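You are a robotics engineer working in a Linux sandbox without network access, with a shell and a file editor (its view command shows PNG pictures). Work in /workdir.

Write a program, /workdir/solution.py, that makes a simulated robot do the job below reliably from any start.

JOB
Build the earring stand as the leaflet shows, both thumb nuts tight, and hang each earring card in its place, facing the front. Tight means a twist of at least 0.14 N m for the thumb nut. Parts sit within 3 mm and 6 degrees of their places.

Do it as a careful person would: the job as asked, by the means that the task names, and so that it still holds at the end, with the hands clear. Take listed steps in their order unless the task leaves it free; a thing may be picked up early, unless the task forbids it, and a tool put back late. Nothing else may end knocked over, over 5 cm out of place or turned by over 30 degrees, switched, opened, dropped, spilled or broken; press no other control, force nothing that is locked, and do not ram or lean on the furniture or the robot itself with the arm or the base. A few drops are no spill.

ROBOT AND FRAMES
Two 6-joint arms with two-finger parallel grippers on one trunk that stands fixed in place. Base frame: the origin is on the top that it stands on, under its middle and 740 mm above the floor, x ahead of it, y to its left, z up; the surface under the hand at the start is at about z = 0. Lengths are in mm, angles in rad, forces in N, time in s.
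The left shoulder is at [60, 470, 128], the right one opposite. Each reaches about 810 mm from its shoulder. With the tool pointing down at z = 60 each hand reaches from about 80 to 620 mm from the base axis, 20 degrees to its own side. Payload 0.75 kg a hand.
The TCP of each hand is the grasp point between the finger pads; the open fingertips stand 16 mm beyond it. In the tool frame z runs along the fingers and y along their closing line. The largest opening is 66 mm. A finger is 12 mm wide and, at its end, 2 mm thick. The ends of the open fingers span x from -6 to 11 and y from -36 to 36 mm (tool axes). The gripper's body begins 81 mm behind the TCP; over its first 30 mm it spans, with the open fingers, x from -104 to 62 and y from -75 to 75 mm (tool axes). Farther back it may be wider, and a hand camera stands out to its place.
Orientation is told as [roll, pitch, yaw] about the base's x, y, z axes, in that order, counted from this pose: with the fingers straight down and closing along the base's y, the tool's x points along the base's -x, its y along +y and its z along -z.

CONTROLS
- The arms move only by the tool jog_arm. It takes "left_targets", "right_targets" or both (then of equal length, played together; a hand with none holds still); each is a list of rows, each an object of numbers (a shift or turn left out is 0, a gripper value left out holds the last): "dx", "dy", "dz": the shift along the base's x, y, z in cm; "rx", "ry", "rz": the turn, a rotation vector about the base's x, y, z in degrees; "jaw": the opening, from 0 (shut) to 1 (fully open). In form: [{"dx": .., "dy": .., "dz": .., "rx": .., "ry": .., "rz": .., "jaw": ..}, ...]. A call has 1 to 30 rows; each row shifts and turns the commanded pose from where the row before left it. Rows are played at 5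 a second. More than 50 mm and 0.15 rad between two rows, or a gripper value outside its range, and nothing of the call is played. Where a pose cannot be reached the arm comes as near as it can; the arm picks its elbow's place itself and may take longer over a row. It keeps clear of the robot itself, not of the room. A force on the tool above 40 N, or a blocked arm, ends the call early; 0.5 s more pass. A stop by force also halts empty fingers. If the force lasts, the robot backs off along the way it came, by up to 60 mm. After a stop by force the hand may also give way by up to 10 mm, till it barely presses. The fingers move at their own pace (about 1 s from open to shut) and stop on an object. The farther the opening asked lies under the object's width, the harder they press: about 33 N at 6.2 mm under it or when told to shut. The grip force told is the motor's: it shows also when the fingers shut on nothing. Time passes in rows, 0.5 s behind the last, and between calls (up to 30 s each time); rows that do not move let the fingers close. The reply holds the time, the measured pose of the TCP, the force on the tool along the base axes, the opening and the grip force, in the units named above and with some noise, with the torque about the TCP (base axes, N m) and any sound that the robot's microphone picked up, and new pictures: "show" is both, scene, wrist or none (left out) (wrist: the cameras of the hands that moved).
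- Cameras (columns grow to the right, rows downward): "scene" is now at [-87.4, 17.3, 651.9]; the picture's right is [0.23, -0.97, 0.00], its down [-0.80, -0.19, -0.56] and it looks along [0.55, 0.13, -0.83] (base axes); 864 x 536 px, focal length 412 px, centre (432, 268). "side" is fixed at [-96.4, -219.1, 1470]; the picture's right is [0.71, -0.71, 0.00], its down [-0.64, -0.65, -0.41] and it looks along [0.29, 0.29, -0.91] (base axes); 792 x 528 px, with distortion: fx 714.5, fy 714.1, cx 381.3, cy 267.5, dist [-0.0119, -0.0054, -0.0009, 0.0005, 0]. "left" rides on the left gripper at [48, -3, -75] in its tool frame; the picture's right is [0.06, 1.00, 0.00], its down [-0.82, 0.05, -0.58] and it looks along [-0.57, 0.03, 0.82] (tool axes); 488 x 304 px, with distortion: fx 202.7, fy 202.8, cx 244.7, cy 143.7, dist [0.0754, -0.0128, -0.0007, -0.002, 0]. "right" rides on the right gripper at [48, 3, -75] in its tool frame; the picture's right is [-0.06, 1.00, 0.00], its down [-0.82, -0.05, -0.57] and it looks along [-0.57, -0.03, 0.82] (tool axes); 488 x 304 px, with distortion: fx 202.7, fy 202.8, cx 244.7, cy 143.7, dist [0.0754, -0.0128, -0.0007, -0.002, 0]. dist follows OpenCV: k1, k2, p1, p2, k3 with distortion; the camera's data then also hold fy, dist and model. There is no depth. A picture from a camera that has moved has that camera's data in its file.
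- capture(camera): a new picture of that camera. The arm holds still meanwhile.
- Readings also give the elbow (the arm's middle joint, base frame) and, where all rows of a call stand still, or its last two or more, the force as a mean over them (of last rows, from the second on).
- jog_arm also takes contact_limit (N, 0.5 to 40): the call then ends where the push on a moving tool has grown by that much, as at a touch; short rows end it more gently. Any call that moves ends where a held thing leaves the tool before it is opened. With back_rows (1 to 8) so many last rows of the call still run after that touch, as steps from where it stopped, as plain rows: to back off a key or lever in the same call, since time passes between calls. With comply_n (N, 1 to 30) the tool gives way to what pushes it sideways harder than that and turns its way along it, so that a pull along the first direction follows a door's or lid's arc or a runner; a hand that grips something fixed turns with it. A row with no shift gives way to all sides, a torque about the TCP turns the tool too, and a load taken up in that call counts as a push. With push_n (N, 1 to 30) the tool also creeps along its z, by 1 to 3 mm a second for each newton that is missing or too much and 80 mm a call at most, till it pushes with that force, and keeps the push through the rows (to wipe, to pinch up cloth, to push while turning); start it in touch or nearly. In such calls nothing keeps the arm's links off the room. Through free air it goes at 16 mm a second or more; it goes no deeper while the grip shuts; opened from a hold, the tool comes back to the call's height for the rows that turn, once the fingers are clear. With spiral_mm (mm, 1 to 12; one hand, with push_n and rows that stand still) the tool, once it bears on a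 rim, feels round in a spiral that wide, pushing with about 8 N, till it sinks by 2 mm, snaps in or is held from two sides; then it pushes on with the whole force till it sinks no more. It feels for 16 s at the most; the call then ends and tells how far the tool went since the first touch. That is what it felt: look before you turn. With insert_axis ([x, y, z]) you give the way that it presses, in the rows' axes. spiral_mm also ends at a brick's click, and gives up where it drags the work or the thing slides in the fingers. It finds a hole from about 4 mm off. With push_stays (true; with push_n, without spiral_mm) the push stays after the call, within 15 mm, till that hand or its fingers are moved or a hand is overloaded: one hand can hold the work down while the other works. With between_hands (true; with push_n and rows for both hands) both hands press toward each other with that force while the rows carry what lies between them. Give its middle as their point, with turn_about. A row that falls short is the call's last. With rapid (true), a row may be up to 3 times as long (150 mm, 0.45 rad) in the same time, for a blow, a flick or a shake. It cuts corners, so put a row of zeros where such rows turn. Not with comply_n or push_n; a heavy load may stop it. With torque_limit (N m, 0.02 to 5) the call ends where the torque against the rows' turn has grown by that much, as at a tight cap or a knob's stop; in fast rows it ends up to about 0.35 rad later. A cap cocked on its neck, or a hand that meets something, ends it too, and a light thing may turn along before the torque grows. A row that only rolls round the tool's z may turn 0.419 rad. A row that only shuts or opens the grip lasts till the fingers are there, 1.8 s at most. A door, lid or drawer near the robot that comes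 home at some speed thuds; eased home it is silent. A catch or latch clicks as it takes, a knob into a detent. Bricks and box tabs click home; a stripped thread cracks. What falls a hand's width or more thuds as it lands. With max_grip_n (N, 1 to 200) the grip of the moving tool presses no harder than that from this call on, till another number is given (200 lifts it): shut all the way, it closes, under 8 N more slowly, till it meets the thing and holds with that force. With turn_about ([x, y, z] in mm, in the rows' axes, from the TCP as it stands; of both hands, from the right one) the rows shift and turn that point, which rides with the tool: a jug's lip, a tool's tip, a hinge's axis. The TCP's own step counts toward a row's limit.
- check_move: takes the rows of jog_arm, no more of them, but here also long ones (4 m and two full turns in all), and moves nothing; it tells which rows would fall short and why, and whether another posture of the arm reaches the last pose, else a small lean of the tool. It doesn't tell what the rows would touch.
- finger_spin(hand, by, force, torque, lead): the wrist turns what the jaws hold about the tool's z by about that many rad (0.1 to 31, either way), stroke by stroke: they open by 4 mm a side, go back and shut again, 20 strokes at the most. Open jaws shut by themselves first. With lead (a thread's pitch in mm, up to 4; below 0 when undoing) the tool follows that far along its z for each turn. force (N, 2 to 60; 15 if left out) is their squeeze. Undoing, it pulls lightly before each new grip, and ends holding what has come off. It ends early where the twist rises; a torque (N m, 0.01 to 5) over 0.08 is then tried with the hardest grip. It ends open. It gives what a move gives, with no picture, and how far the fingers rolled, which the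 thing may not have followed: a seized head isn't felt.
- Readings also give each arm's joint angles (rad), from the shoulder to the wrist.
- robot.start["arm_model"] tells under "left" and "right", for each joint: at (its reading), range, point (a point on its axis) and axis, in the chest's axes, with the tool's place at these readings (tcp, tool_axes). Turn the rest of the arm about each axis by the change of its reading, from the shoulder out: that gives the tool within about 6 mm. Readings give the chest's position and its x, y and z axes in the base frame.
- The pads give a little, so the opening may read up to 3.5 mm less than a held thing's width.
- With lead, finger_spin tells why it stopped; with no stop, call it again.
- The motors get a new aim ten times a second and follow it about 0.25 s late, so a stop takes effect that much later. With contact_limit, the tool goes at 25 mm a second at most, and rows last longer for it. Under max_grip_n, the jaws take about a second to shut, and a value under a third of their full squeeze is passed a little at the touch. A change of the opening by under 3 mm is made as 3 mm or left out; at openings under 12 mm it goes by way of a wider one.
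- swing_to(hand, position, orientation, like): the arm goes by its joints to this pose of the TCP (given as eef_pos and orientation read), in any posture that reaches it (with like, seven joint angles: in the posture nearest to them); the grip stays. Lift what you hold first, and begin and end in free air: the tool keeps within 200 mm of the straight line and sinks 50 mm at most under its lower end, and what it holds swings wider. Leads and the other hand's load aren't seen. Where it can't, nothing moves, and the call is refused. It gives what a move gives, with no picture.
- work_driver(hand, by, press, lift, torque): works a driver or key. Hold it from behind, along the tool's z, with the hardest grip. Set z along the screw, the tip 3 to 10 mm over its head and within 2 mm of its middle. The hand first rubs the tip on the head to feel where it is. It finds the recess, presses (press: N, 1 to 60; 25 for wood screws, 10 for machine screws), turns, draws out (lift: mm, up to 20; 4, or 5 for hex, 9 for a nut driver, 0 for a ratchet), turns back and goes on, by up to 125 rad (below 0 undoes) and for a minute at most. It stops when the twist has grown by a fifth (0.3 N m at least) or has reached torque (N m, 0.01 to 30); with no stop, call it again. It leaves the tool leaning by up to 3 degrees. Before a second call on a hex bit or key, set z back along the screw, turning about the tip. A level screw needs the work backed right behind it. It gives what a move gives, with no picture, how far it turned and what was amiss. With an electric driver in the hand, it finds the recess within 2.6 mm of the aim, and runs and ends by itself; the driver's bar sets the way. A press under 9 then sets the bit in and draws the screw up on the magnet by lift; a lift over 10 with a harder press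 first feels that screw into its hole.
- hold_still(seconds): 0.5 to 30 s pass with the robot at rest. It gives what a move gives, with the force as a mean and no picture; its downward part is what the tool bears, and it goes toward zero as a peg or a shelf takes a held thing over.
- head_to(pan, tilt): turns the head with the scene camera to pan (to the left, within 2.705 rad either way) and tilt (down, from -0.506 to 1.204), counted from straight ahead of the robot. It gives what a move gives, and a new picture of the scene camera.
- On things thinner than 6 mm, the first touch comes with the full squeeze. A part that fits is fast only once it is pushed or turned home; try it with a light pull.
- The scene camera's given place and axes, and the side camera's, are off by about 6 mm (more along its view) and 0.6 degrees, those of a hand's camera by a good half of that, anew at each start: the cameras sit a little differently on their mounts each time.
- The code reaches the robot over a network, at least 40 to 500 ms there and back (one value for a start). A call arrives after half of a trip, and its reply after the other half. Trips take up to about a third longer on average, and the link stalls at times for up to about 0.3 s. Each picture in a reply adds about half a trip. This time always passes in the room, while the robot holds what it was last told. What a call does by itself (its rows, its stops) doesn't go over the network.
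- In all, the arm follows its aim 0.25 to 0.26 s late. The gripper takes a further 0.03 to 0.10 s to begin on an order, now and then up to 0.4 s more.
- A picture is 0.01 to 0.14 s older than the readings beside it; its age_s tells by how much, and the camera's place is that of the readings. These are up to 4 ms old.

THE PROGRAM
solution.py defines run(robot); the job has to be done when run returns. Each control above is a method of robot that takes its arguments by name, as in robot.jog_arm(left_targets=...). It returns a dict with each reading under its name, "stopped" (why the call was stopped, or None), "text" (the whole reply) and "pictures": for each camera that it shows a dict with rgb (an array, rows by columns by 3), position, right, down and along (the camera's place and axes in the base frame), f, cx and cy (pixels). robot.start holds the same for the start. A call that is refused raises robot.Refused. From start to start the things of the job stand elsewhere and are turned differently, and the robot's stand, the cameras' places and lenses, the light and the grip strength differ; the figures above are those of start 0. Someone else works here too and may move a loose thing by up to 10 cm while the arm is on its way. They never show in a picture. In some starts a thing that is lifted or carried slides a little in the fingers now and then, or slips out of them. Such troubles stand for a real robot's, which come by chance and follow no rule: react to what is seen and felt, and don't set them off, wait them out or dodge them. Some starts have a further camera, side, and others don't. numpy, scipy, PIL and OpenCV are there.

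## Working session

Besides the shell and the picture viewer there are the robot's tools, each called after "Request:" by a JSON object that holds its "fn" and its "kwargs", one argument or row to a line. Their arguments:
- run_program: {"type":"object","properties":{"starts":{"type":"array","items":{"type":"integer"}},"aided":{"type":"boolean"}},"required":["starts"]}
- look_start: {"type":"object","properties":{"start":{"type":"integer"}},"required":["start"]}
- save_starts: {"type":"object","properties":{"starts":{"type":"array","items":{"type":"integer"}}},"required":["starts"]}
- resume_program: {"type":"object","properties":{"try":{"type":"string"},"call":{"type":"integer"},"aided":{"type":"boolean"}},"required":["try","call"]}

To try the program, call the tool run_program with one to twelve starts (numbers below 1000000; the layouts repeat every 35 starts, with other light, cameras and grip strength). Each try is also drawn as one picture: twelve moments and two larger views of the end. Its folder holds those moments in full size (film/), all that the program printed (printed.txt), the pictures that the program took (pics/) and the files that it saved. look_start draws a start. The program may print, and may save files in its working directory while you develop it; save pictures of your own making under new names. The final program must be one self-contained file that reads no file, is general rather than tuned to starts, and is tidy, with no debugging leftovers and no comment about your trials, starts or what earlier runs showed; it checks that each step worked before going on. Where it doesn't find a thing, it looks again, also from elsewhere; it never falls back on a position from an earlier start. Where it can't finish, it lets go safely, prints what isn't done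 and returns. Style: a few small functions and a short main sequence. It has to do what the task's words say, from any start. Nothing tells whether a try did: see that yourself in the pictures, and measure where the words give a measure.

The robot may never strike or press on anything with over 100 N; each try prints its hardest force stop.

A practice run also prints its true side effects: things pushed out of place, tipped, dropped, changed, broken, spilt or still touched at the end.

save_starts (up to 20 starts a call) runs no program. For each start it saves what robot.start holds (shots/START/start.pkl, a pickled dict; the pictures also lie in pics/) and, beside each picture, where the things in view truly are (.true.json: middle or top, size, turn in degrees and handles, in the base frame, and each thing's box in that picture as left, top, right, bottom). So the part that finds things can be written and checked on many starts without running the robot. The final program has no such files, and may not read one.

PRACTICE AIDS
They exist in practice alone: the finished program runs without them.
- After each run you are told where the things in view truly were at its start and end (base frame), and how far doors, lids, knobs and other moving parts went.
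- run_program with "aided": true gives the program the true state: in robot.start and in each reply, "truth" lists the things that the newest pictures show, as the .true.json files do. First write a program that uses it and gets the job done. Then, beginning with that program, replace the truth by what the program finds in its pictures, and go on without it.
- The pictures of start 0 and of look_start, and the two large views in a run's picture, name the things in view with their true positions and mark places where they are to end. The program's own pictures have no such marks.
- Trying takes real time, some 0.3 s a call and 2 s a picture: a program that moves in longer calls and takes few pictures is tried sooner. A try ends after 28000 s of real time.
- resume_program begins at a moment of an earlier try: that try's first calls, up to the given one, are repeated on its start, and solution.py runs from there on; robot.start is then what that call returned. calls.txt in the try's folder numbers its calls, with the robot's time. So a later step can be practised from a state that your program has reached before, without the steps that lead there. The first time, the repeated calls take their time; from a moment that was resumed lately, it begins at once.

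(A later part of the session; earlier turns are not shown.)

```bash
cd /workdir; cat src/c_view.py src/c_wsearch.py src/d_arm.py
```

```text
# ---------------------------------------------------------------- pictures

class View:
    """A picture without lens distortion, in which shapes can be drawn and fitted."""

    def __init__(self, picture):
        self.focal = np.array([picture["f"], picture.get("fy", picture["f"])])
        self.centre = np.array([picture["cx"], picture["cy"]])
        k = np.diag([*self.focal, 1.])
        k[:2, 2] = self.centre
        self.size = np.array(picture["rgb"].shape[1::-1])
        maps = cv2.initUndistortRectifyMap(k, np.array(picture.get("dist", np.zeros(5)), float), None, k,
                                           tuple(self.size), cv2.CV_32FC1)
        self.rgb = cv2.remap(picture["rgb"], *maps, cv2.INTER_CUBIC, borderMode=cv2.BORDER_REPLICATE)
        self.valid = ((maps[0] > 2) & (maps[0] < self.size[0] - 3) & (maps[1] > 2) & (maps[1] < self.size[1] - 3))
        self.light = self.rgb.astype(np.float32) + 18
        u, _, v = np.linalg.svd(np.c_[picture["right"], picture["down"], picture["along"]])
        self.pose = np.eye(4)
        self.pose[:3, :3], self.pose[:3, 3] = u @ v, picture["position"]

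    def pixels(self, points):
        return points[..., :2] / np.maximum(points[..., 2:], 1e-3) * self.focal + self.centre

    def rays(self, uv):
        xy = (np.asarray(uv, float) - self.centre) / self.focal
        return np.concatenate([xy, np.ones_like(xy[..., :1])], -1)

    def sample(self, image, uv):
        uv = uv.astype(np.float32)
        return cv2.remap(image, uv[..., 0], uv[..., 1], cv2.INTER_LINEAR, borderMode=cv2.BORDER_REPLICATE)

    def lookup(self, image, uv):
        u, v = np.moveaxis(np.clip(np.rint(uv), 0, self.size - 1).astype(int), -1, 0)
        return image[v, u]

    def draw(self, bodies):
        """For (shape, pose in the camera frame) pairs: the face seen in each pixel, and for each
        face its body, its plane (dotted with a ray it gives 1 / depth) and its expected log colour."""
        w, h = self.size
        face, near = np.zeros((h, w), int), np.zeros((h, w), np.float32)
        body, planes, colours = [-1], [np.zeros(3)], [TABLE]
        xs, ys = (np.arange(w) - self.centre[0]) / self.focal[0], (np.arange(h) - self.centre[1]) / self.focal[1]
        for k, (shape, m) in enumerate(bodies):
            for corners, normal, colour in shape.faces:
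                n = m[:3, :3] @ normal
                corners = place(m, corners)
                offset = n @ corners[0]
                if offset > -1e-3 or corners[:, 2].max() < NEAR:
                    continue
                uv = self.pixels(clip_near(corners))
                (x0, y0), (x1, y1) = np.clip([uv.min(0), uv.max(0) + 2], 0, self.size).astype(int)
                if x1 <= x0 or y1 <= y0:
                    continue
                inside = np.zeros((y1 - y0, x1 - x0), np.uint8)
                cv2.fillPoly(inside, [np.rint((uv - (x0, y0)) * 16).astype(np.int32)], 1, shift=4)
                plane = n / offset
                here = plane[0] * xs[x0:x1] + plane[1] * ys[y0:y1, None] + plane[2]
                here = np.minimum(here, 1 / max(corners[:, 2].min(), NEAR))
                front = (inside > 0) & (here > near[y0:y1, x0:x1])
                near[y0:y1, x0:x1][front], face[y0:y1, x0:x1][front] = here[front], len(body)
                body.append(k)
                planes.append(plane)
                colours.append(np.array(colour) * (0.62 + 0.38 * (self.pose[2, :3] @ n)))
        return face, np.array(body), np.array(planes), np.log(np.array(colours) + 18)

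    def edge_points(self, shape, m, drawing, step=5.):
        """Points on the shape's visible edges, with their direction in the picture and expected contrast."""
        face, body, planes, colours = drawing
        e = np.array(shape.edges)
        eye = inv(m)[:3, 3] - e[:, 0]
        front = np.einsum("eij,ej->ei", e[:, 2:], eye) > 0
        crease = (e[:, 2] * e[:, 3]).sum(1) < 0.87
        e = e[front.any(1) & (crease | ~front.all(1))]
        count = np.ceil(norm(e[:, 1] - e[:, 0], axis=1) / 0.5).astype(int)
        which = np.repeat(np.arange(len(e)), count)
        share = np.concatenate([(np.arange(n) + 0.5) / n for n in count])[:, None]
        along = e[which, 1] - e[which, 0]
        points = e[which, 0] + share * along
        q = place(m, points)
        uv = self.pixels(q)
        run = self.pixels(place(m, points + along / count[which, None])) - uv
        seen = (q[:, 2] > NEAR) & self.lookup(self.valid, uv)
        length = np.cumsum(norm(run, axis=1) * seen) // step
        keep = np.flatnonzero(seen & (np.diff(length, prepend=0) > 0))
        points, q, uv, tangent = points[keep], q[keep], uv[keep], unit(run[keep])
        normal = tangent[:, ::-1] * (-1, 1)
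        sides = [self.lookup(face, uv + s * 1.6 * normal) for s in (-1, 1)]
        hidden = (planes[self.lookup(face, uv)] * q).sum(1) > 1.02
        hidden &= np.any([(planes[s] * q).sum(1) > 1.02 for s in sides], 0)
        alike = (norm(planes[sides[0]] - planes[sides[1]], axis=1) < 1e-6) & (
            colours[sides[0]] == colours[sides[1]]).all(1)
        masked = cv2.dilate((colours[:, 0] < np.log(MASK[0] + 18.5))[face].astype(np.uint8), np.ones((7, 7)))
        ok = ~hidden & ~alike & (self.lookup(masked, uv) == 0)
        return points[ok], normal[ok], (colours[sides[1]] - colours[sides[0]])[ok]

    def edge_strength(self, uv, normal, contrast, reach):
        """Across each point, in half pixels: how strongly the picture steps as expected (0 to 1)."""
        across = np.arange(-2 * reach - 1, 2 * reach + 2)[None, :, None] / 2 * normal[:, None]
        tangent = normal[:, None, ::-1] * (1, -1)
        strip = np.mean([self.sample(self.light, uv[:, None] + across + t * tangent) for t in range(-2, 3)], 0)
        step, rise = np.log(strip[:, 2:] / strip[:, :-2]), norm(strip[:, 2:] - strip[:, :-2], axis=2)
        size = norm(step, axis=2)
        agree = np.einsum("nkc,nc->nk", step, unit(contrast)) / np.maximum(size, 1e-6)
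        trust = np.where(agree > -0.2, 1, 1 - np.clip(norm(contrast, axis=1, keepdims=True) / 0.5 - 0.3, 0, 0.8))
        left, mid, right = rise[:, :-2], rise[:, 1:-1], rise[:, 2:]
        peak = np.pad((mid >= left) & (mid > right), ((0, 0), (1, 1)))
        fine = np.pad(0.5 * (left - right) / np.minimum(left - 2 * mid + right, -1e-6), ((0, 0), (1, 1)))
        strength = peak * trust * (trust * size) ** 2 / ((trust * size) ** 2 + 0.07 ** 2)
        return strength, (np.arange(size.shape[1]) + np.clip(fine, -1, 1)) / 2 - reach

    def slopes(self, m, points, normal):
        """Pixels that each point moves across its edge for a small motion of its body."""
        q = place(m, points)
        g = normal * self.focal / q[:, 2:]
        g = np.c_[g, -(g * q[:, :2]).sum(1) / q[:, 2]] @ m[:3, :3]
        return np.c_[g, np.cross(points, g)]


def clip_near(corners):
    if corners[:, 2].min() >= NEAR:
        return corners
    out = []
    for a, b in zip(corners, np.roll(corners, -1, 0)):
        if a[2] >= NEAR:
            out.append(a)
        if (a[2] >= NEAR) != (b[2] >= NEAR):
            out.append(a + (b - a) * (NEAR - a[2]) / (b[2] - a[2]))
    return np.array(out)


def best_motion(strength, where, slopes, cov, offset, search):
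    """The small motion that brings most points onto edges; with search, sought over the whole of cov."""
    reach = (strength.shape[1] - 1) / 4
    rows, weight = np.arange(len(slopes)), inv(cov)

    def polish(x, widths):
        for width in widths:
            fit = strength * np.exp(-0.5 * ((where - (slopes @ x)[:, None]) / width) ** 2)
            k = fit.argmax(1)
            w = fit[rows, k] / (fit[rows, k] + 0.2) * 0.6 / width ** 2
            information = slopes.T @ (slopes * w[:, None])
            x = np.linalg.solve(information + weight, slopes.T @ (w * where[rows, k]) - weight @ offset)
        return fit[rows, k].sum() - (x + offset) @ weight @ (x + offset), x, information, fit[rows, k]

    starts = [np.zeros(6)]
    if search:
        rng, root, grid = np.random.default_rng(0), np.linalg.cholesky(cov), np.arange(strength.shape[1]) / 2
        tries = rng.normal(size=(3000, 6)) * 1.2
        for width, scatter in ((3., 0.4), (1.8, 0.15), (1.2, 0.)):
            kernel = np.exp(-0.5 * ((grid[:, None] - grid) / width) ** 2)
            soft = np.pad(np.tanh(strength @ kernel), ((0, 0), (1, 1))).astype(np.float32)
            soft[:, 1:-1] -= 0.5 * soft[:, 1:-1].mean(1, keepdims=True)
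            k = np.clip(np.rint(((tries @ root.T - offset) @ slopes.T + reach) * 2) + 1, 0, soft.shape[1] - 1)
            best = tries[np.argsort((tries ** 2).sum(1) - soft[rows, k.astype(int)].sum(1))[:30]]
            tries = np.repeat(best, 60, 0) + rng.normal(size=(1800, 6)) * scatter
        starts += list(best[::2] @ root.T - offset)
    return max((polish(x, (2, 1.5, 1, 1, 0.8, 0.8)) for x in starts), key=lambda result: result[0])[1:]


class Fit:
    """Moves a shape from its guessed pose in the camera frame onto the edges in a view.
    cov is the doubt of the guess, in the shape's frame; others are bodies that may hide it."""

    def __init__(self, view, shape, guess, cov, others=(), search=True):
        self.pose, self.cov, self.information = guess, cov, np.zeros((6, 6))
        self.count, self.share = 0, 0.
        for wide in (search, False, False):
            if wide or self.count == 0 or norm(slopes @ x) > 0.7 * np.sqrt(self.count):
                drawing = view.draw([(shape, self.pose), *others])
                points, normal, contrast = view.edge_points(shape, self.pose, drawing)
            self.count = len(points)
            if self.count < 8:
                self.share = 0.
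                return
            slopes = view.slopes(self.pose, points, normal)
            doubt = np.sqrt(((slopes @ cov) * slopes).sum(1))
            reach = int(np.clip(3 * np.percentile(doubt, 90), 5, 45)) if wide else 5
            strength, where = view.edge_strength(view.pixels(place(self.pose, points)), normal, contrast, reach)
            x, self.information, match = best_motion(strength, where, slopes, cov,
                                                     to_vec(inv(guess) @ self.pose), wide)
            self.pose = self.pose @ from_vec(x)
        self.points, self.match, self.share = points, match, match.mean()
        self.cov = inv(self.information + inv(cov))


def edge_maps(view, others):
    """How strongly the picture brightens near each pixel, for 16 directions; and the same for either sense."""
    level = cv2.GaussianBlur(np.log(view.light), (0, 0), 0.7)
    gx, gy = (cv2.Sobel(level, cv2.CV_32F, *order) / 4 for order in ((1, 0), (0, 1)))
    k = (gx ** 2 + gy ** 2).argmax(2)[..., None]
    gx, gy = (np.take_along_axis(g, k, 2)[..., 0] for g in (gx, gy))
    size = np.hypot(gx, gy) + 1e-6
    strength = size ** 2 / (size ** 2 + 0.12 ** 2) * view.valid * (view.draw(others)[0] == 0)
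    maps = []
    for angle in np.arange(16) * np.pi / 8:
        facing = np.clip((gx * np.cos(angle) + gy * np.sin(angle)) / size, 0, 1) ** 8
        near = cv2.blur(cv2.dilate((strength * facing).astype(np.float32), np.ones((3, 3))), (3, 3))
        maps.append(np.pad(near - 0.8 * cv2.blur(near, (21, 21)), 1))
    maps = np.array(maps)
    return np.concatenate([maps, np.maximum(maps[:8], maps[8:])])


def candidates(view, maps, shape, centre, reach, turns):
    """Poses of a shape that stands within reach of the centre, by how well its edges match; the best first."""
    to_view = inv(view.pose)
    step = 2.4 * place(to_view, centre[:3, 3])[2] / view.focal[0]
    shifts = np.stack(np.meshgrid(*[np.arange(-reach, reach + 1, step)] * 2, [0]), -1).reshape(-1, 3)
    in_view, found = (shifts @ to_view[:3, :3].T).astype(np.float32), []
    for turn in turns:
        m = to_view @ pose(centre[:3, 3], (0, 0, turn)) @ pose(-centre[:3, 3]) @ centre
        points, normal, contrast = view.edge_points(shape, m, view.draw([(shape, m)]), 2.)
        if len(points) < 8:
            continue
        some = np.linspace(0, len(points) - 1, min(len(points), 130)).astype(int)
        rise = contrast[some].mean(1)
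        kind = np.rint(np.arctan2(*(normal[some] * np.where(rise < 0, -1, 1)[:, None]).T[::-1]) * 8 / np.pi).astype(int)
        kind = np.where(abs(rise) > 0.45, kind % 16, 16 + kind % 8)
        for fine in (-8, -4, 0, 4, 8) if len(turns) > 1 else (0,):
            m = pose(centre[:3, 3], (0, 0, turn + fine)) @ pose(-centre[:3, 3]) @ centre
            uv = view.pixels(place(to_view @ m, points[some]).astype(np.float32) + in_view[:, None])
            u, v = np.moveaxis(np.clip(uv + 1.5, 0, view.size + 1).astype(int), -1, 0)
            score = maps[kind, v, u].mean(1)
            found += [(score[k], pose(shifts[k]) @ m) for k in np.argsort(-score)[:40]]
    best = []
    for _, m in sorted(found, key=lambda item: -item[0]):
        if all(norm(to_vec(inv(other) @ m) / (15, 15, 15, 1, 1, 0.3)) > 1 for other in best):
            best.append(m)
            if len(best) == 8:
                break
    return best


def likeness(view, shape, m, others):
    """How well the colours of a shape at this pose, and of the table round it, go with the picture's (-1 to 1)."""
    face, body, _, colours = view.draw([(shape, m), *others])
    own = (body[face] == 0).astype(np.uint8)
    area = (cv2.dilate(own, np.ones((7, 7))) > 0) & (body[face] <= 0) & view.valid
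    if area.sum() < 20:
        return 0.
    expected, seen = colours[face[area]], np.log(view.light[area])
    expected, seen = expected - expected.mean(0), seen - seen.mean(0)
    return (expected * seen).sum() / max(norm(expected) * norm(seen), 1e-6)


def find(view, shape, centre, reach, others, least):
    """The pose of a shape that stands on the table within reach of the centre, or None."""
    best = None
    for m in candidates(view, edge_maps(view, others), shape, pose((*centre, 0)), reach, range(0, 360, 20))[:3]:
        cov = moved(spread(5, 0.6), inv(m) @ view.pose) + spread((3, 3, 0.1), (0.1, 0.1, 2))
        fit = Fit(view, shape, inv(view.pose) @ m, cov, others)
        score = fit.share + likeness(view, shape, fit.pose, others)
        if score > least:
            least, best = score, view.pose @ fit.pose
    return best


# ---------------------------------------------------------------- the arm

DOWN = np.diag([-1., 1, -1, 1])
CAMERA = pose((48, -3, -75)) @ from_vec(np.r_[0, 0, 0, np.radians([-28.06, -26.44, 83.61])])
TIP = pose((-4, 0, -15.3))  # from between the fingertips to the TCP
JOINTS = [0, 1, 3, 4, 5, 6]
BANDS = np.radians([0.2, 0.5, 0.4, 0.1, 0.12, 0.25])  # how far each joint stops short of its aim


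class Trouble(Exception):
    """A step did not work."""


class Arm:
    """Moves an arm along paths of joint angles. It learns how far the joints sag and lag, and aims ahead by that."""

    def __init__(self, robot, hand):
        self.robot, self.hand = robot, hand
        model = robot.start["arm_model"][hand]
        chest = np.array(robot.start["chest position"])
        self.zero, self.range = np.array(model["at"])[JOINTS], np.array(model["range"])[JOINTS]
        self.axes, self.points = unit(np.array(model["axis"])[JOINTS]), np.array(model["point"])[JOINTS] + chest
        self.home = pose(model["tcp"] + chest)
        self.home[:3, :3] = Rotation.from_matrix(np.array(model["tool_axes"]).T).as_matrix()
        self.shoulder = self.points[1]
        self.read(robot.start)
        self.lag = np.r_[np.zeros(6), np.radians([1, 0.5]), BANDS]
        self.doubt = np.diag(np.r_[np.zeros(6), np.radians([0.4, 0.3]), BANDS / 3] ** 2)
        self.restart()

    def chain(self, q):
        """The tool's pose at these joint angles, and how it shifts and turns with each of them."""
        r, t, axes, points = np.eye(3), np.zeros(3), [], []
        for axis, point, angle in zip(self.axes, self.points, q - self.zero):
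            axes.append(r @ axis)
            points.append(r @ point + t)
            turn = cv2.Rodrigues(axis * angle)[0]
            r, t = r @ turn, t + r @ (point - turn @ point)
        m = np.eye(4)
        m[:3, :3], m[:3, 3] = r @ self.home[:3, :3], r @ self.home[:3, 3] + t
        return m, np.c_[np.cross(axes, m[:3, 3] - np.array(points)), axes].T

    def posture(self, tool, q=None):
        """The joint angles for a pose: those nearest to q, or else with the elbow up."""
        if q is None:
            swing = -np.arctan2(*(tool[:3, 3] - self.shoulder)[1::-1])
            q = np.array([swing, 0.3, 1.3, 0, 1.5, swing + turn_about_z(tool @ DOWN)])
        for _ in range(14):
            m, jacobian = self.chain(q)
            step = np.linalg.solve(jacobian, difference(tool, m))
            q = q + step * min(1, 0.5 / max(abs(step).max(), 1e-9))
            if abs(step).max() < 2e-3:
                return np.r_[q[:5], wrap(q[5])]
        raise Trouble("a pose is out of the arm's reach")

    def read(self, reply):
        self.reply, self.width = reply, reply[self.hand + "_grip_width"]
        tool = pose(reply[self.hand + "_eef_pos"], np.degrees(reply[self.hand + "_orientation"])) @ DOWN
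        self.q = self.posture(tool, np.array(reply[self.hand + "_joint angles"])[JOINTS])

    def paced(self, waypoints, speed):
        """Joint angles, row by row, that lead through the waypoints, easing in and out."""
        waypoints = np.array([self.goal, *waypoints])
        places = np.array([self.chain(q)[0][:3, 3] for q in waypoints])
        times = np.maximum(norm(np.diff(places, axis=0), axis=1) / speed, abs(np.diff(waypoints, axis=0)).max(1) / 0.125)
        times = np.r_[0, np.cumsum(times + 1e-6)]
        count = int(np.ceil(times[-1] + min(times[-1], 2)))
        pace = np.minimum(np.minimum(np.arange(count) + 1, count - np.arange(count)), 3)
        return np.array([np.interp(np.cumsum(pace) / pace.sum() * times[-1], times, j) for j in waypoints.T]).T

    def lags(self, q):
        """What each figure of the lag adds to the joints' aim: an offset of the command, sag and friction."""
        tool, jacobian = self.chain(q)
        axes, sag = np.eye(6), np.zeros((6, 2))
        axes[3:, 3:], sag[1, 0], sag[2, 1] = tool[:3, :3], jacobian[2, 1] / 500, jacobian[2, 2] / 300
        return np.c_[np.linalg.solve(jacobian, axes), sag, np.diag(self.way)]

    def restart(self):
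        """At first, and after a stop, the arm is aimed about where it is."""
        self.goal, self.way, self.missed = self.q, np.zeros(6), np.zeros(6)
        self.lag[:6], self.doubt[:6], self.doubt[:, :6] = 0, 0, 0
        self.doubt[:6, :6] = spread(2.5, 0.7)
        self.command = self.chain(self.q + self.lags(self.q) @ self.lag)[0]

    def rows(self, path, nudge=0):
        """The rows that take the arm's goal along a path."""
        rows = []
        for q in path:
            moving = abs(q - self.goal) > 8e-4
            self.goal, self.way = np.where(moving, q, self.goal), np.where(moving, np.sign(q - self.goal), self.way)
            before, self.command = self.command, self.chain(self.goal + self.lags(self.goal) @ self.lag + nudge)[0]
            step = difference(self.command, before)
            parts = int(max(norm(step[:3]) / 49, norm(step[3:]) / 0.148)) + 1
            rows += [row(step / parts) for _ in range(parts)]
        return rows

    def roll(self, angle, rate):
        """The rows that turn the last joint alone to this angle, by rate degrees each."""
        turn = self.chain(self.goal + self.lags(self.goal)[:, 6:] @ self.lag[6:])[1][3:, 5] * (angle - self.goal[5])
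        self.command[:3, :3] = Rotation.from_rotvec(turn).as_matrix() @ self.command[:3, :3]
        self.goal, count = np.r_[self.goal[:5], angle], int(norm(turn) / np.radians(rate)) + 1
        return [row(np.r_[0, 0, 0, turn / count]) for _ in range(count)]

    def relax(self):
        """The rows that leave the arm resting where it is, pulling in no direction."""
        self.goal, self.way = self.q, np.zeros(6)
        return self.rows([self.q])

    def send(self, rows, **options):
        """Plays rows; tells whether they ran to their end."""
        rows = rows + [{}]
        for k in range(0, len(rows), 30):
            self.read(self.robot.jog_arm(**{self.hand + "_targets": rows[k:k + 30]}, **options))
            if self.reply["stopped"]:
                self.restart()
                return False
        return True

    def follow(self, path, jaw=None, pressing=False, nudge=0):
        """Plays a path. When pressing, the aim stays beyond where the tool has come to rest."""
        start, rows = self.q, self.rows(path, nudge) or [{}]
        if jaw is not None:
            rows[len(rows) // 2].update(opening(jaw))
        if not self.send(rows):
            raise Trouble("a move was cut short: " + self.reply["stopped"])
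        if not pressing:
            self.missed, h = wrap(self.goal - self.q), self.lags(self.goal)
            noise = np.where(abs(self.q - start) > 0.01, 0.0035, 0.01) + np.maximum(abs(self.missed) - 0.02, 0)
            gain = self.doubt @ h.T @ inv(h @ self.doubt @ h.T + np.diag(noise ** 2))
            self.lag, self.doubt = self.lag + gain @ (self.missed + nudge), self.doubt - gain @ h @ self.doubt
            self.doubt[:6, :6] += spread(0.15, 0.03)
            self.goal = self.q

    def grip(self, width):
        self.send([opening(width)])

    def twist(self):
        """The torque against a clockwise turn of the fingers."""
        return -self.chain(self.q)[0][:3, 2] @ self.reply[self.hand + "_torque"]


def row(step):
    return dict(zip(("dx", "dy", "dz", "rx", "ry", "rz"), np.r_[step[:3] / 10, np.degrees(step[3:])].tolist()))


def opening(width):
    return {"jaw": min(width / 66, 1.)}


def difference(a, b):
    """The shift and the turn, along the base's axes, that take pose b to pose a."""
    return np.r_[a[:3, 3] - b[:3, 3], Rotation.from_matrix(a[:3, :3] @ b[:3, :3].T).as_rotvec()]


def turn_about_z(m):
    return np.arctan2(m[1, 0], m[0, 0])


def wrap(angle):
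    return (angle + np.pi) % (2 * np.pi) - np.pi


def hand_at(tips, yaw=0, pitch=0, roll=0):
    """The tool's pose with the fingertips at a point, pointing down; at yaw 0 its camera is on the -x side."""
    return pose(tips, (roll, pitch, yaw)) @ DOWN @ TIP


def raised(m, height):
    return pose((0, 0, height)) @ m
```

```bash
cd /workdir; cat src/e_world.py src/f_cell.py
```

```text
# ---------------------------------------------------------------- where things are

class World:
    """A Kalman filter over the errors of the arm's readings, the hand camera's mount and the places of
    the three things that lie flat on the table. Every fit in a hand picture refines all of them."""

    OFFSET, FLEX, SHIFT, MOUNT, PLAY = slice(0, 6), slice(6, 8), slice(8, 11), slice(11, 17), slice(17, 26)
    FLAT = {"stand": slice(26, 29), "rack": slice(29, 32), "tray": slice(32, 35)}
    PLAY_SIZE = np.r_[np.radians([0.1, 0.1, 0.15, 0.4, 0.3, 0.2]), 0.5, 0.5, 0.7]

    def __init__(self, arm):
        self.arm, self.x, self.seen_at = arm, np.zeros(35), arm.q
        self.cov = np.diag(np.r_[np.radians([1.5, 1.5, 2, 2, 3, 3, 0.5, 0.5]), [2] * 3, [3] * 3,
                                 np.radians([0.5] * 3), self.PLAY_SIZE, [1] * 9] ** 2)

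    def put(self, name, m, mm, deg):
        s = self.FLAT[name]
        self.x[s] = m[0, 3], m[1, 3], turn_about_z(m)
        self.cov[s], self.cov[:, s] = 0, 0
        self.loosen(name, mm, deg)

    def loosen(self, name, mm, deg):
        self.cov[self.FLAT[name], self.FLAT[name]] += np.diag([mm, mm, np.radians(deg)]) ** 2

    def error(self, q, x):
        flex = np.r_[0, x[self.FLEX] * (np.sin(q[1]), np.sin(q[1] + q[2]) - 1), 0, 0, 0]
        return x[self.OFFSET] + x[self.PLAY][:6] + flex

    def shift(self, x):
        return pose(x[self.SHIFT] + x[self.PLAY][6:])

    def tool_at(self, q, x=None):
        x = self.x if x is None else x
        return self.shift(x) @ self.arm.chain(q + self.error(q, x))[0]

    def joints(self, tool):
        """What the joints read when the tool truly is at this pose."""
        q = self.arm.posture(inv(self.shift(self.x)) @ tool)
        q -= self.error(q - self.error(q, self.x), self.x)
        if q[2] < 0.36 or (q[:5] < self.arm.range[:5, 0]).any() or (q[:5] > self.arm.range[:5, 1] - 0.02).any():
            raise Trouble("a pose is out of the arm's reach")
        return np.r_[q[:5], wrap(q[5])]

    def where(self, name="tool", x=None):
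        x = self.x if x is None else x
        if name == "table":
            return np.eye(4)
        if name in self.FLAT:
            v = x[self.FLAT[name]]
            return from_vec([v[0], v[1], 0, 0, 0, v[2]])
        tool = self.tool_at(self.arm.q, x)
        return tool if name == "tool" else tool @ from_vec(x[self.MOUNT]) @ CAMERA

    def seen(self, name, x=None):
        return inv(self.where("camera", x)) @ self.where(name, x)

    def forget_play(self):
        keep = np.ones(len(self.x))
        keep[self.PLAY] = 0.97 * np.exp(-abs(self.arm.q - self.seen_at).max() / 0.4)
        self.x, self.cov, self.seen_at = self.x * keep, self.cov * np.outer(keep, keep), self.arm.q
        self.cov[self.PLAY, self.PLAY] += np.diag((1 - keep[self.PLAY] ** 2) * self.PLAY_SIZE ** 2)

    def doubt(self, name):
        guess = self.seen(name)
        h = np.array([to_vec(inv(guess) @ self.seen(name, self.x + d)) for d in np.eye(len(self.x)) * 1e-5]).T * 1e5
        return guess, h, h @ self.cov @ h.T + spread(0.1, 0.04)

    def observe(self, view, name, shape, others, least):
        guess, h, cov = self.doubt(name)
        fit = Fit(view, shape, guess, cov, others)
        if fit.share >= least:
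            gain = self.cov @ h.T @ inv(cov)
            self.x = self.x + gain @ to_vec(inv(guess) @ fit.pose)
            self.cov = self.cov - gain @ (cov - fit.cov) @ gain.T
        return fit.share


# ---------------------------------------------------------------- the hand among the parts

class Part:
    """A thing with its pose in a frame: the stand, the rack, the tray, the table or the tool."""

    def __init__(self, name, shape, frame, at=np.eye(4)):
        self.name, self.shape, self.frame, self.at = name, shape, frame, at


class Relief:
    """The height of (shape, pose) pairs as seen from above, on a grid."""

    CORNER, STEP, SIZE = np.array([-100, -400]), 2, np.array([430, 630])

    def __init__(self, bodies):
        height = np.zeros(self.SIZE, np.float32)
        for shape, m in bodies:
            for corners, normal, _ in shape.faces:
                corners, n = place(m, corners), m[:3, :3] @ normal
                grid = (corners[:, :2] - self.CORNER) / self.STEP
                (i0, j0), (i1, j1) = np.clip([grid.min(0), grid.max(0) + 2], 0, self.SIZE).astype(int)
                if n[2] > 0.03 and i1 > i0 and j1 > j0:
                    inside = np.zeros((i1 - i0, j1 - j0), np.uint8)
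                    cv2.fillPoly(inside, [np.rint((grid - (i0, j0))[:, ::-1] * 16).astype(np.int32)], 1, shift=4)
                    i, j = np.ogrid[i0:i1, j0:j1]
                    z = corners[0, 2] - ((i - grid[0, 0]) * n[0] + (j - grid[0, 1]) * n[1]) * self.STEP / n[2]
                    np.maximum(height[i, j], np.minimum(z, corners[:, 2].max()) * inside, out=height[i0:i1, j0:j1])
        self.maps = {0: height}

    def under(self, points, margin=0):
        """The greatest height within the margin of each point."""
        if margin not in self.maps:
            disc = cv2.getStructuringElement(cv2.MORPH_ELLIPSE, (margin // self.STEP * 2 + 1,) * 2)
            self.maps[margin] = cv2.dilate(self.maps[0], disc)
        grid = np.clip(np.rint((points[..., :2] - self.CORNER) / self.STEP), 0, self.SIZE - 1).astype(int)
        return self.maps[margin][grid[..., 0], grid[..., 1]]

    def lift(self, points, margin=0):
        """How far the points must rise to be above everything within the margin."""
        return (self.under(points, margin) - points[..., 2]).max(-1)


class Cell:
    """The left arm, its camera and all the parts."""

    def __init__(self, robot):
        self.robot, self.arm = robot, Arm(robot, "left")
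        self.world, self.parts, self.view, self.tray_trail = World(self.arm), [], None, []

    def add(self, *part):
        self.parts.append(Part(*part))
        return self.parts[-1]

    def where(self, part):
        return self.world.where(part.frame) @ part.at

    def within(self, part, frame):
        return inv(self.world.where(frame)) @ self.where(part)

    def hand_over(self, part, frame):
        part.at, part.frame = self.within(part, frame), frame

    def bodies(self, parts):
        frames = {frame: self.world.seen(frame) for frame in {part.frame for part in parts}}
        return [(fingers(self.arm.width), self.world.seen("tool"))] + [(p.shape, frames[p.frame] @ p.at) for p in parts]

    def look(self, *frames):
        """Takes a hand picture and refines the places of these frames; tells how well each was seen."""
        self.view = View(self.robot.capture(camera="left")["pictures"]["left"])
        self.world.forget_play()
        return [self.observe(frame) for frame in frames]

    def picture(self):
        """The last hand picture, with the camera's place as it is now known."""
        self.view.pose = self.world.where("camera")
        return self.view

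    def observe(self, frame, least=0.45):
        if frame == "tool":
            return self.world.observe(self.picture(), frame, fingers(self.arm.width, RUBBER), [], least)
        firm = [part for part in self.parts if part.frame == frame and (frame == "tray" or part.name not in CARDS)]
        shape = sum((part.shape.at(part.at) for part in firm), Shape())
        return self.world.observe(self.picture(), frame, shape, self.bodies([p for p in self.parts if p not in firm]), least)

    def track(self, frame):
        """Takes a hand picture in which this frame has to be found, though it may have shifted."""
        self.look()
        world, before, results = self.world, (self.world.x, self.world.cov), []
        for mm, deg in ((1.5, 0.5), (4, 1.5), (10, 5)):
            world.x, world.cov = (array.copy() for array in before)
            world.loosen(frame, mm, deg)
            results.append((self.observe(frame, 0.38) - mm / 200, world.x, world.cov))
            if results[-1][0] > 0.58:
                break
        share, world.x, world.cov = max(results, key=lambda result: result[0])
        if share < 0.38:
            raise Trouble(f"the {frame} is not where it was")

    def seize(self, part, width):
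        """Shuts the fingers on a part that is this thick."""
        opened = self.arm.width
        self.arm.grip(0)
        if abs(self.arm.width - width) > 1.5:
            self.arm.grip(opened)
            raise Trouble(f"the {part.name} is not between the fingers")
        self.hand_over(part, "tool")

    def release(self, part, width, frame, at):
        self.arm.grip(width)
        part.frame, part.at = frame, at

    def locate(self, part, cov, least=0.45, guesses=()):
        """Refines a part's pose within its frame from the last picture; if it fits badly, further guesses are tried."""
        frame, others = self.world.seen(part.frame), self.bodies([p for p in self.parts if p is not part])
        best = Fit(self.picture(), part.shape, frame @ part.at, cov, others)
        for guess in guesses if best.share < 0.55 else ():
            fit = Fit(self.view, part.shape, frame @ guess, cov, others)
            best = fit if fit.share > best.share + 0.04 else best
        if best.share >= least:
            part.at = inv(frame) @ best.pose
        return best.share >= least

    def locate_held(self, part, least=0.4):
        """A held part can slide and swivel between the pads."""
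        slips = [inv(TIP) @ pose((0, 0, out), (0, swivel, 0)) @ TIP @ part.at
                 for out in (0, 5) for swivel in (0, 7, -7, 14, -14, 22, -22)]
        return self.locate(part, moved(spread((2, 0.4, 2), (1, 2.5, 0.7)), inv(part.at) @ inv(TIP)), least, slips[1:])

    def straight(self, target, end):
        """Poses along the straight way from the arm's goal to a target with the joint angles end."""
        start, here = self.arm.goal, self.world.tool_at(self.arm.goal)[:3, 3]
        count = int(max(norm(target[:3, 3] - here) / 20, abs(end - start).max() / 0.2)) + 1
        poses = []
        for share in np.linspace(0, 1, count + 1):
            poses.append(self.world.tool_at(start + share * (end - start)))
            poses[-1][:3, 3] = here + share * (target[:3, 3] - here)
        return poses

    def leaning(self, tool):
        """The pose itself or, where it is out of reach, with the fingers leant outward; and its joint angles."""
        tips = tool @ inv(TIP)
        axis = unit(np.cross(tips[:3, 3] - self.arm.shoulder, (0, 0, 1)))
        for lean in np.radians(np.arange(0, 40, 3)):
            leant = from_vec(np.r_[0, 0, 0, axis * lean]) @ tips
            leant[:3, 3] = tips[:3, 3]
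            try:
                return leant @ TIP, self.world.joints(leant @ TIP)
            except Trouble:
                continue
        raise Trouble("a pose is out of the arm's reach")

    def play(self, poses, speed, **options):
        path = np.array([self.arm.goal] + [self.leaning(m)[1] for m in poses])
        path[:, 5] = np.clip(np.unwrap(path[:, 5]), *(self.arm.range[5] * 0.997))
        self.arm.follow(self.arm.paced(path[1:], speed), **options)

    def go(self, *targets, speed=15, **options):
        """Short straight moves through the targets."""
        poses = [self.world.tool_at(self.arm.goal)]
        for target in targets:
            start, step = poses[-1], to_vec(inv(poses[-1]) @ target)
            count = int(max(norm(step[:3]) / 20, norm(step[3:]) / 0.2)) + 1
            poses += [start @ from_vec(step * (k + 1) / count) for k in range(count)]
        self.play(poses[1:], speed, **options)

    def settle(self, target, mm, tries=3):
        """Goes to the target, and again until the tool rests within mm of it."""
        nudge = 0
        for _ in range(tries):
            self.go(target, nudge=nudge)
            if norm(difference(target, self.world.where())[:3] * (1, 1, 0.6)) < mm:
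                return
            nudge = nudge + np.clip(0.4 * self.arm.missed, -0.003, 0.003)
        if self.world.where()[2, 3] > target[2, 3] + 8:
            raise Trouble("the hand is blocked")

    def relief(self, but=()):
        return Relief([(p.shape, self.where(p)) for p in self.parts if p.frame != "tool" and p not in but])

    def travel(self, target, jaw=None, **options):
        """Goes to the target over everything that stands in the way: straight up, across, straight down."""
        poses = self.straight(*self.leaning(target))
        load = [place(part.at, part.shape.points) for part in self.parts if part.frame == "tool"]
        hand, relief = np.concatenate([fingers(max(self.arm.width, jaw or 0)).points, PALM.points, *load]), self.relief()
        need = np.array([m[2, 3] + max(relief.lift(place(m, hand), 26) + 18, 0) for m in poses])
        need = np.maximum(need, np.maximum(np.r_[need[1:], 0], np.r_[0, need[:-1]]))
        need = np.minimum(np.maximum.accumulate(need), np.maximum.accumulate(need[::-1])[::-1])
        up, down = ([raised(poses[k], z) for z in np.arange(0, need[k] - poses[k][2, 3], 25)] for k in (0, -1))
        across = [raised(m, z - m[2, 3]) for m, z in zip(poses, need)]
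        self.play(up[1:] + across + down[::-1], 38, jaw=jaw, **options)

    def awkwardness(self, tool, width, relief):
        """A mark for a pose: the lean that it needs, a wrist near its limit and a lack of room count against it."""
        try:
            leant, q = self.leaning(tool)
        except Trouble:
            return 100
        cramped = sum(weight * (relief.lift(points, margin) + margin / 2 > 0)
                      for points in (place(leant, fingers(width).points), place(leant, PALM.points))
                      for margin, weight in ((0, 4), (2, 2), (4, 1), (8, 1), (12, 1), (18, 1)))
        strained = 12 * max(0.65 - q[2], 0) + 40 * max(abs(q[5]) - 2.8, 0) + abs(q[5]) / 9
        return np.degrees(norm(difference(leant, tool)[3:])) + 3 * cramped + strained

    def easiest(self, tools, width, marks=0, but=()):
        relief = self.relief(but)
        return tools[np.argmin(np.array([self.awkwardness(tool, width, relief) for tool in tools]) + marks)]

    def carrying(self, part, target):
        """The tool's pose that puts the held part at the target."""
        return target @ inv(part.at)
```

```bash
cd /workdir; cat src/g_survey.py src/h_sides.py src/i_nuts.py src/j_bars.py
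```

```text
# ---------------------------------------------------------------- finding things

TRAY_ROWS = [("black", "cream", "teal"), ("cream", "pink", "black"), ("black", "teal", "pink")]
WORK_MIDDLE, WORK_REACH = np.array([310, 220]), 330


def tray_slot(column, row):
    return pose((56 * (column - 1), 56 * (row - 1), 6), (-4, 0, 0)) @ pose((0, 3.15, 48.4))


def list_parts(cell):
    cell.add("base", BASE, "stand")
    cell.add("rack", RACK, "rack")
    cell.add("tray", TRAY, "tray")
    for x in (0, -40):
        cell.add("side", SIDE, "rack", pose((x, -2, 16)))
    for x in (114, 88, 62):
        cell.add("rail", RAIL, "rack", pose((x, -8, 22), (0, 0, 90)))
    cell.add("sign", SIGN, "rack", pose((36, -8, 22), (0, 0, 90)))
    for row, colours in enumerate(TRAY_ROWS):
        for column, colour in enumerate(colours):
            cell.add(colour, CARDS[colour], "tray", tray_slot(column, row))


def clear_view(arm, position):
    """Takes a hand up and out of the head camera's way."""
    arm.follow(arm.paced([arm.q - (0, 0.15, 0, 0, -0.15, 0), arm.posture(pose(position) @ DOWN)], 38), jaw=66)


def head_view(cell, pan=0.35):
    reply = cell.robot.head_to(pan=pan, tilt=0.98)
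    cell.arm.read(reply)
    return View(reply["pictures"]["scene"])


def shape_of(cell, frame):
    return sum((part.shape.at(part.at) for part in cell.parts if part.frame == frame), Shape())


def seen_from(cell, view, but=None):
    return [(p.shape, inv(view.pose) @ cell.where(p)) for p in cell.parts if p.frame != but]


def find_nuts(cell, view, centre, reach):
    maps = edge_maps(view, seen_from(cell, view))
    return candidates(view, maps, NUT_FAR, pose((*centre, 0)), reach, [0])


def looking_at(point, distance, azimuth, elevation):
    """The tool's pose from which the hand camera has a point in the free part of its picture."""
    ray = pose(rpy=(0, elevation, azimuth))[:3, 0]
    tool = pose(rpy=(0, elevation - 75, azimuth)) @ DOWN
    return pose(point - ray * distance - tool[:3, :3] @ CAMERA[:3, 3]) @ tool


def survey(cell):
    list_parts(cell)
    clear_view(Arm(cell.robot, "right"), (330, -450, 240))
    clear_view(cell.arm, (200, 640, 270))
    view = head_view(cell)
    for frame, centre in (("stand", (320, 200)), ("rack", (350, 470)), ("tray", (400, 0))):
        m = find(view, shape_of(cell, frame), centre, 190, [], 1.0)
        if m is None:
            raise Trouble(f"the {frame} is not to be seen")
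        cell.world.put(frame, m, 8, 1.5)
    for m in find_nuts(cell, view, (270, 60), 180)[:2]:
        cell.add("nut", NUT, "table", m)
    m = candidates(view, edge_maps(view, seen_from(cell, view)), LEAFLET, pose((500, 200, 0), (0, 0, -90)), 130, [0])[0]
    cell.add("leaflet", LEAFLET, "table", view.pose @ Fit(view, LEAFLET, inv(view.pose) @ m, spread((10, 15, 2), (5, 0.3, 3)), seen_from(cell, view)).pose)
    middle = cell.world.where("stand")[:3, 3]
    for azimuth, jaw, frames in ((0, 66, ("tool", "stand", "rack", "tray")), (50, 35, ("tool", "stand", "rack")),
                                 (-70, 66, ("stand", "tray"))):
        cell.travel(looking_at(middle, 250, azimuth, 72), jaw=jaw)
        cell.look(*frames)


# ---------------------------------------------------------------- the steps

SIDE_GRIP = hand_at((0, -37, 42), 90, -4)


def take_side(cell, side):
    cell.travel(raised(cell.where(side) @ SIDE_GRIP, 32), jaw=32)
    cell.track("rack")
    cell.locate(side, spread(1, 1))
    cell.settle(cell.where(side) @ SIDE_GRIP, 2.5)
    cell.seize(side, 5.2)
    cell.go(raised(cell.world.where(), 25))


def seat_side(cell, side, x):
    def at(dx, dy, height, turn=0):
        target = pose((x + dx, STUD_Y + dy, TOP + height), (0, 0, turn)) @ pose((0, -STUD_Y, 0))
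        return cell.carrying(side, cell.world.where("stand") @ target)

    def height():
        return place(cell.within(side, "stand"), (0, STUD_Y, 0))[2] - TOP

    cell.travel(at(-np.sign(x) * 18, -12, 28))
    for _ in range(8):
        cell.track("stand")
        cell.locate_held(side)
        cell.settle(at(0, 0, 22), 1.2)
        cell.go(at(0, 0, 12), speed=5, pressing=True)
        if height() < 15:
            cell.go(at(0, 0, 5), speed=5, pressing=True)
            if height() > 7:
                cell.go(*[at(0, 0, 5, turn) for turn in (1.5, -1.5, 0)], speed=2, pressing=True)
        if height() < 7:
            cell.go(at(0, 0, -2), speed=5, pressing=True)
            if height() < 2.5:
                break
        cell.go(at(0, 0, 26), at(-np.sign(x) * 18, -12, 28))
    else:
        raise Trouble("a side does not go onto its stud")
    cell.go(at(0, 0, 0), pressing=True)
    cell.release(side, 24, "stand", pose((x, 0, TOP)))
    cell.go(raised(cell.world.where(), 30))




TIGHT = 0.14  # N m


def spot_nut(cell, nut, reach):
    """Finds a loose nut in the last picture, within reach of where it should lie."""
    expected = nut.at
    maps = edge_maps(cell.picture(), cell.bodies([part for part in cell.parts if part is not nut]))
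    for nut.at in candidates(cell.view, maps, NUT, pose(expected[:3, 3] * (1, 1, 0)), reach, [0])[:2]:
        if cell.locate(nut, spread((1.5, 1.5, 0.5), 0.1), 0.4):
            return
    nut.at = expected
    raise Trouble("a nut is not where it was")


def take_nut(cell, nut):
    def grip():
        grips = [pose(nut.at[:3, 3], (0, 0, yaw)) @ hand_at((-2.5, 0, 5), 0, pitch)
                 for yaw in range(0, 360, 20) for pitch in (0, 8)]
        return cell.easiest(grips, 40, [0, 4] * 18, [nut])

    cell.travel(raised(grip(), 40), jaw=40)
    cell.look("tool", "stand", "tray")
    spot_nut(cell, nut, 30)
    target = inv(nut.at) @ grip()
    cell.travel(raised(nut.at @ target, 15))
    cell.look("tool")
    spot_nut(cell, nut, 8)
    cell.settle(nut.at @ target, 1.2)
    nut.at[:3, :3] = pose(rpy=(0, 0, np.degrees(turn_about_z(cell.world.where() @ DOWN))))[:3, :3]
    cell.seize(nut, 20.5)
    cell.go(raised(cell.world.where(), 25))


def stroke_ends(cell, x):
    """The hand's turns, in the stand's frame, between which it can turn a nut without touching the side."""
    middle = cell.leaning(cell.world.where("stand") @ hand_at((x, STUD_Y, 29), -90))[1][5]
    return np.degrees(np.clip(middle + np.radians([40, -40]), -3, 3) - middle) - 90


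def start_nut(cell, nut, x):
    """Sets the held nut on its stud, pecking round where it stays on top, and gives it a first turn."""
    (first, last), held = stroke_ends(cell, x), nut.at

    def at(height, dx=0, dy=0, turn=first):
        return cell.carrying(nut, cell.world.where("stand") @ pose((x, STUD_Y, height), (0, 0, turn)) @ pose((dx, dy, 0)))

    for ring in (1.3, 1.8, 1.3):
        cell.travel(at(46, 12))
        cell.track("stand")
        nut.at = held
        cell.locate(nut, spread((1.5, 0.5, 1), 1))
        for aside in [(0, 0), *circle(0, 0, ring, 5)]:
            cell.settle(at(38, *aside), 1.2)
            cell.go(at(27, *aside), speed=4, pressing=True)
            if cell.within(nut, "stand")[2, 3] < 31.3:
                cell.go(at(27, *aside, last), pressing=True)
                cell.release(nut, 32, "stand", pose((x, STUD_Y, 28)))
                return
            cell.go(at(38, *aside))
    raise Trouble("a nut does not go onto its stud")


def centre_on_nut(cell, nut, x, turn, offset):
    """Brings the open fingers round a nut on its stud, the middle of the pads by offset beside its axis."""
    def at():
        return cell.world.where("stand") @ pose((x, STUD_Y, TOP + FOOT), (0, 0, turn)) @ hand_at((-offset, 0, 4))

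    cell.arm.grip(32)
    cell.go(at())
    cell.track("stand")
    cell.locate(nut, spread((0.3, 0.3, 2), 0.1))
    cell.settle(at(), 1.3)
    cell.arm.send(cell.arm.relax())
    return cell.arm.goal[5]


def run_nut_down(cell, nut, x):
    """Turns a nut stroke by stroke until it resists; tells the twist that the wrist reads without a load."""
    arm, (first, last), free = cell.arm, stroke_ends(cell, x), []
    while len(free) * (first - last) < 11 * 360:
        start = centre_on_nut(cell, nut, x, first, 2.5)
        for _ in range(8):
            arm.send([opening(32), *arm.roll(start, 22), {}, opening(0)])
            if not arm.send(arm.roll(start + np.radians(last - first), 12), torque_limit=0.12):
                return np.median(free)
            free.append(arm.twist())
            if arm.width < 19.7:
                break
    raise Trouble("a nut does not take to its thread")


def wrench_nut(cell, nut, x):
    """Turns a seated nut on by small steps, until the pads slip over its facets; tells the highest twist read."""
    arm, start, twists = cell.arm, centre_on_nut(cell, nut, x, np.mean(stroke_ends(cell, x)) + 20, 0), [0, 0]
    arm.grip(0)
    for angle in start - np.radians(np.arange(4, 41, 3)):
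        arm.send(arm.roll(angle, 2))
        twists.append(arm.twist() * (arm.width > 19.7))
        if np.mean(twists[-2:]) > 0.32:
            break
    arm.grip(32)
    return np.convolve(twists, (0.5, 0.5)).max()


def tighten_nut(cell, nut, x):
    tight_strokes = 0
    for _ in range(4):
        free = run_nut_down(cell, nut, x)
        tight_strokes += sum(wrench_nut(cell, nut, x) - free >= TIGHT for _ in range(2))
        if tight_strokes >= 2:
            break
    else:
        raise Trouble("a nut does not get tight")
    nut.at = pose((x, STUD_Y, TOP + FOOT))
    cell.go(raised(cell.world.where(), 20))
HALF_TURN = pose(rpy=(0, 0, 180))


def inspect(cell, point, azimuths=(90, -90), distance=170):
    """Looks at a point of the stand from the front or from the back, whichever is easier."""
    views = [cell.world.where("stand") @ looking_at(np.array(point), distance, azimuth + aside, elevation)
             for azimuth in azimuths for aside, elevation in ((0, 45), (20, 45), (-20, 45), (0, 55), (0, 65))]
    cell.travel(cell.easiest(views, 66, [0, 1, 1, 2, 4] * len(azimuths)), jaw=66)
    cell.track("stand")


def bar_grip(cell, bar, seat):
    """The easiest way to take a bar by its middle and to seat it: its pose, the grip and its place, either way round."""
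    relief, ways = cell.relief([part for part in cell.parts if part.name in ("rack", "rail", "sign")]), []
    for pitch in (0, -6, 6, -12, 12, -18, 18, -24, 24):
        grip = hand_at((0, 0, 8 if bar.name == "rail" else 23), 180, pitch)
        taking = [(cell.awkwardness(cell.where(bar) @ m @ grip, 0, relief), m) for m in (np.eye(4), HALF_TURN)]
        seating = [(cell.awkwardness(cell.world.where("stand") @ raised(seat @ m @ grip, 20), 0, relief), m)
                   for m in (np.eye(4), HALF_TURN)]
        (a, turn), (b, way) = (min(marks, key=lambda mark: mark[0]) for marks in (taking, seating))
        ways.append((a + b + abs(pitch) / 4, bar.at @ turn, grip, seat @ way))
    return min(ways, key=lambda way: way[0])[1:]


def take_bar(cell, bar, grip):
    """Looks at one end of an upright bar, then takes it by the middle, keeping a little off the sign in the rack."""
    def at(x, height):
        return cell.world.where(bar.frame) @ pose((1, 0, height)) @ bar.at @ pose((x, 0, 0)) @ grip

    cell.travel(at(55, 30), jaw=11)
    cell.track(bar.frame)
    cell.locate(bar, spread((1.5, 0.4, 0.3), (2, 0.1, 0.2)))
    cell.go(at(0, 30))
    cell.track(bar.frame)
    cell.settle(at(0, bar.shape.points[:, 2].max() / 2 + 7), 1.3)
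    cell.settle(at(0, 0), 2)
    cell.seize(bar, 2.3)
    cell.go(raised(cell.world.where(), 22))


def seat_bar(cell, bar, seat):
    """Sets the bar down beside its notches and draws it across them until it has dropped in."""
    def at(*offset):
        return cell.carrying(bar, cell.world.where("stand") @ seat @ pose(offset))

    def height():
        return (inv(seat) @ cell.within(bar, "stand"))[2, 3]

    cell.travel(at(40, -4, 32))
    cell.track("stand")
    for _ in range(4):
        cell.go(at(0, -4, 26))
        cell.track("stand")
        cell.settle(at(0, -4, 20), 1.2)
        cell.go(at(0, -4, 13), at(3, -4, 11), at(-3, -4, 9), at(0, -4, 6), speed=2, pressing=True)
        beside = height()
        cell.go(*[at(0, y, beside - down) for y, down in ((-4, 0.5), (5, 1), (-5, 2), (5, 3), (-4, 4.5), (2, 6))],
                at(0, 0, beside - 10), speed=2, pressing=True)
        if height() < max(beside - 5.5, 1.5):
            break
    else:
        raise Trouble(f"the {bar.name} does not go into its notches")
    cell.go(at(0, 0, height()), pressing=True)
    cell.release(bar, 14, "stand", seat)
    cell.go(raised(cell.world.where(), 35))


def bar_is_seated(cell, bar, seat):
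    inspect(cell, place(seat, (0, 0, 10)))
    if not cell.locate(bar, spread((1.5, 1, 4), (2, 2, 0.5))):
        raise Trouble(f"the {bar.name} is not on the stand")
    return place(inv(seat) @ bar.at, [(SIDE_X, 0, 0), (-SIDE_X, 0, 0)])[:, 2].max() < 2.5
```

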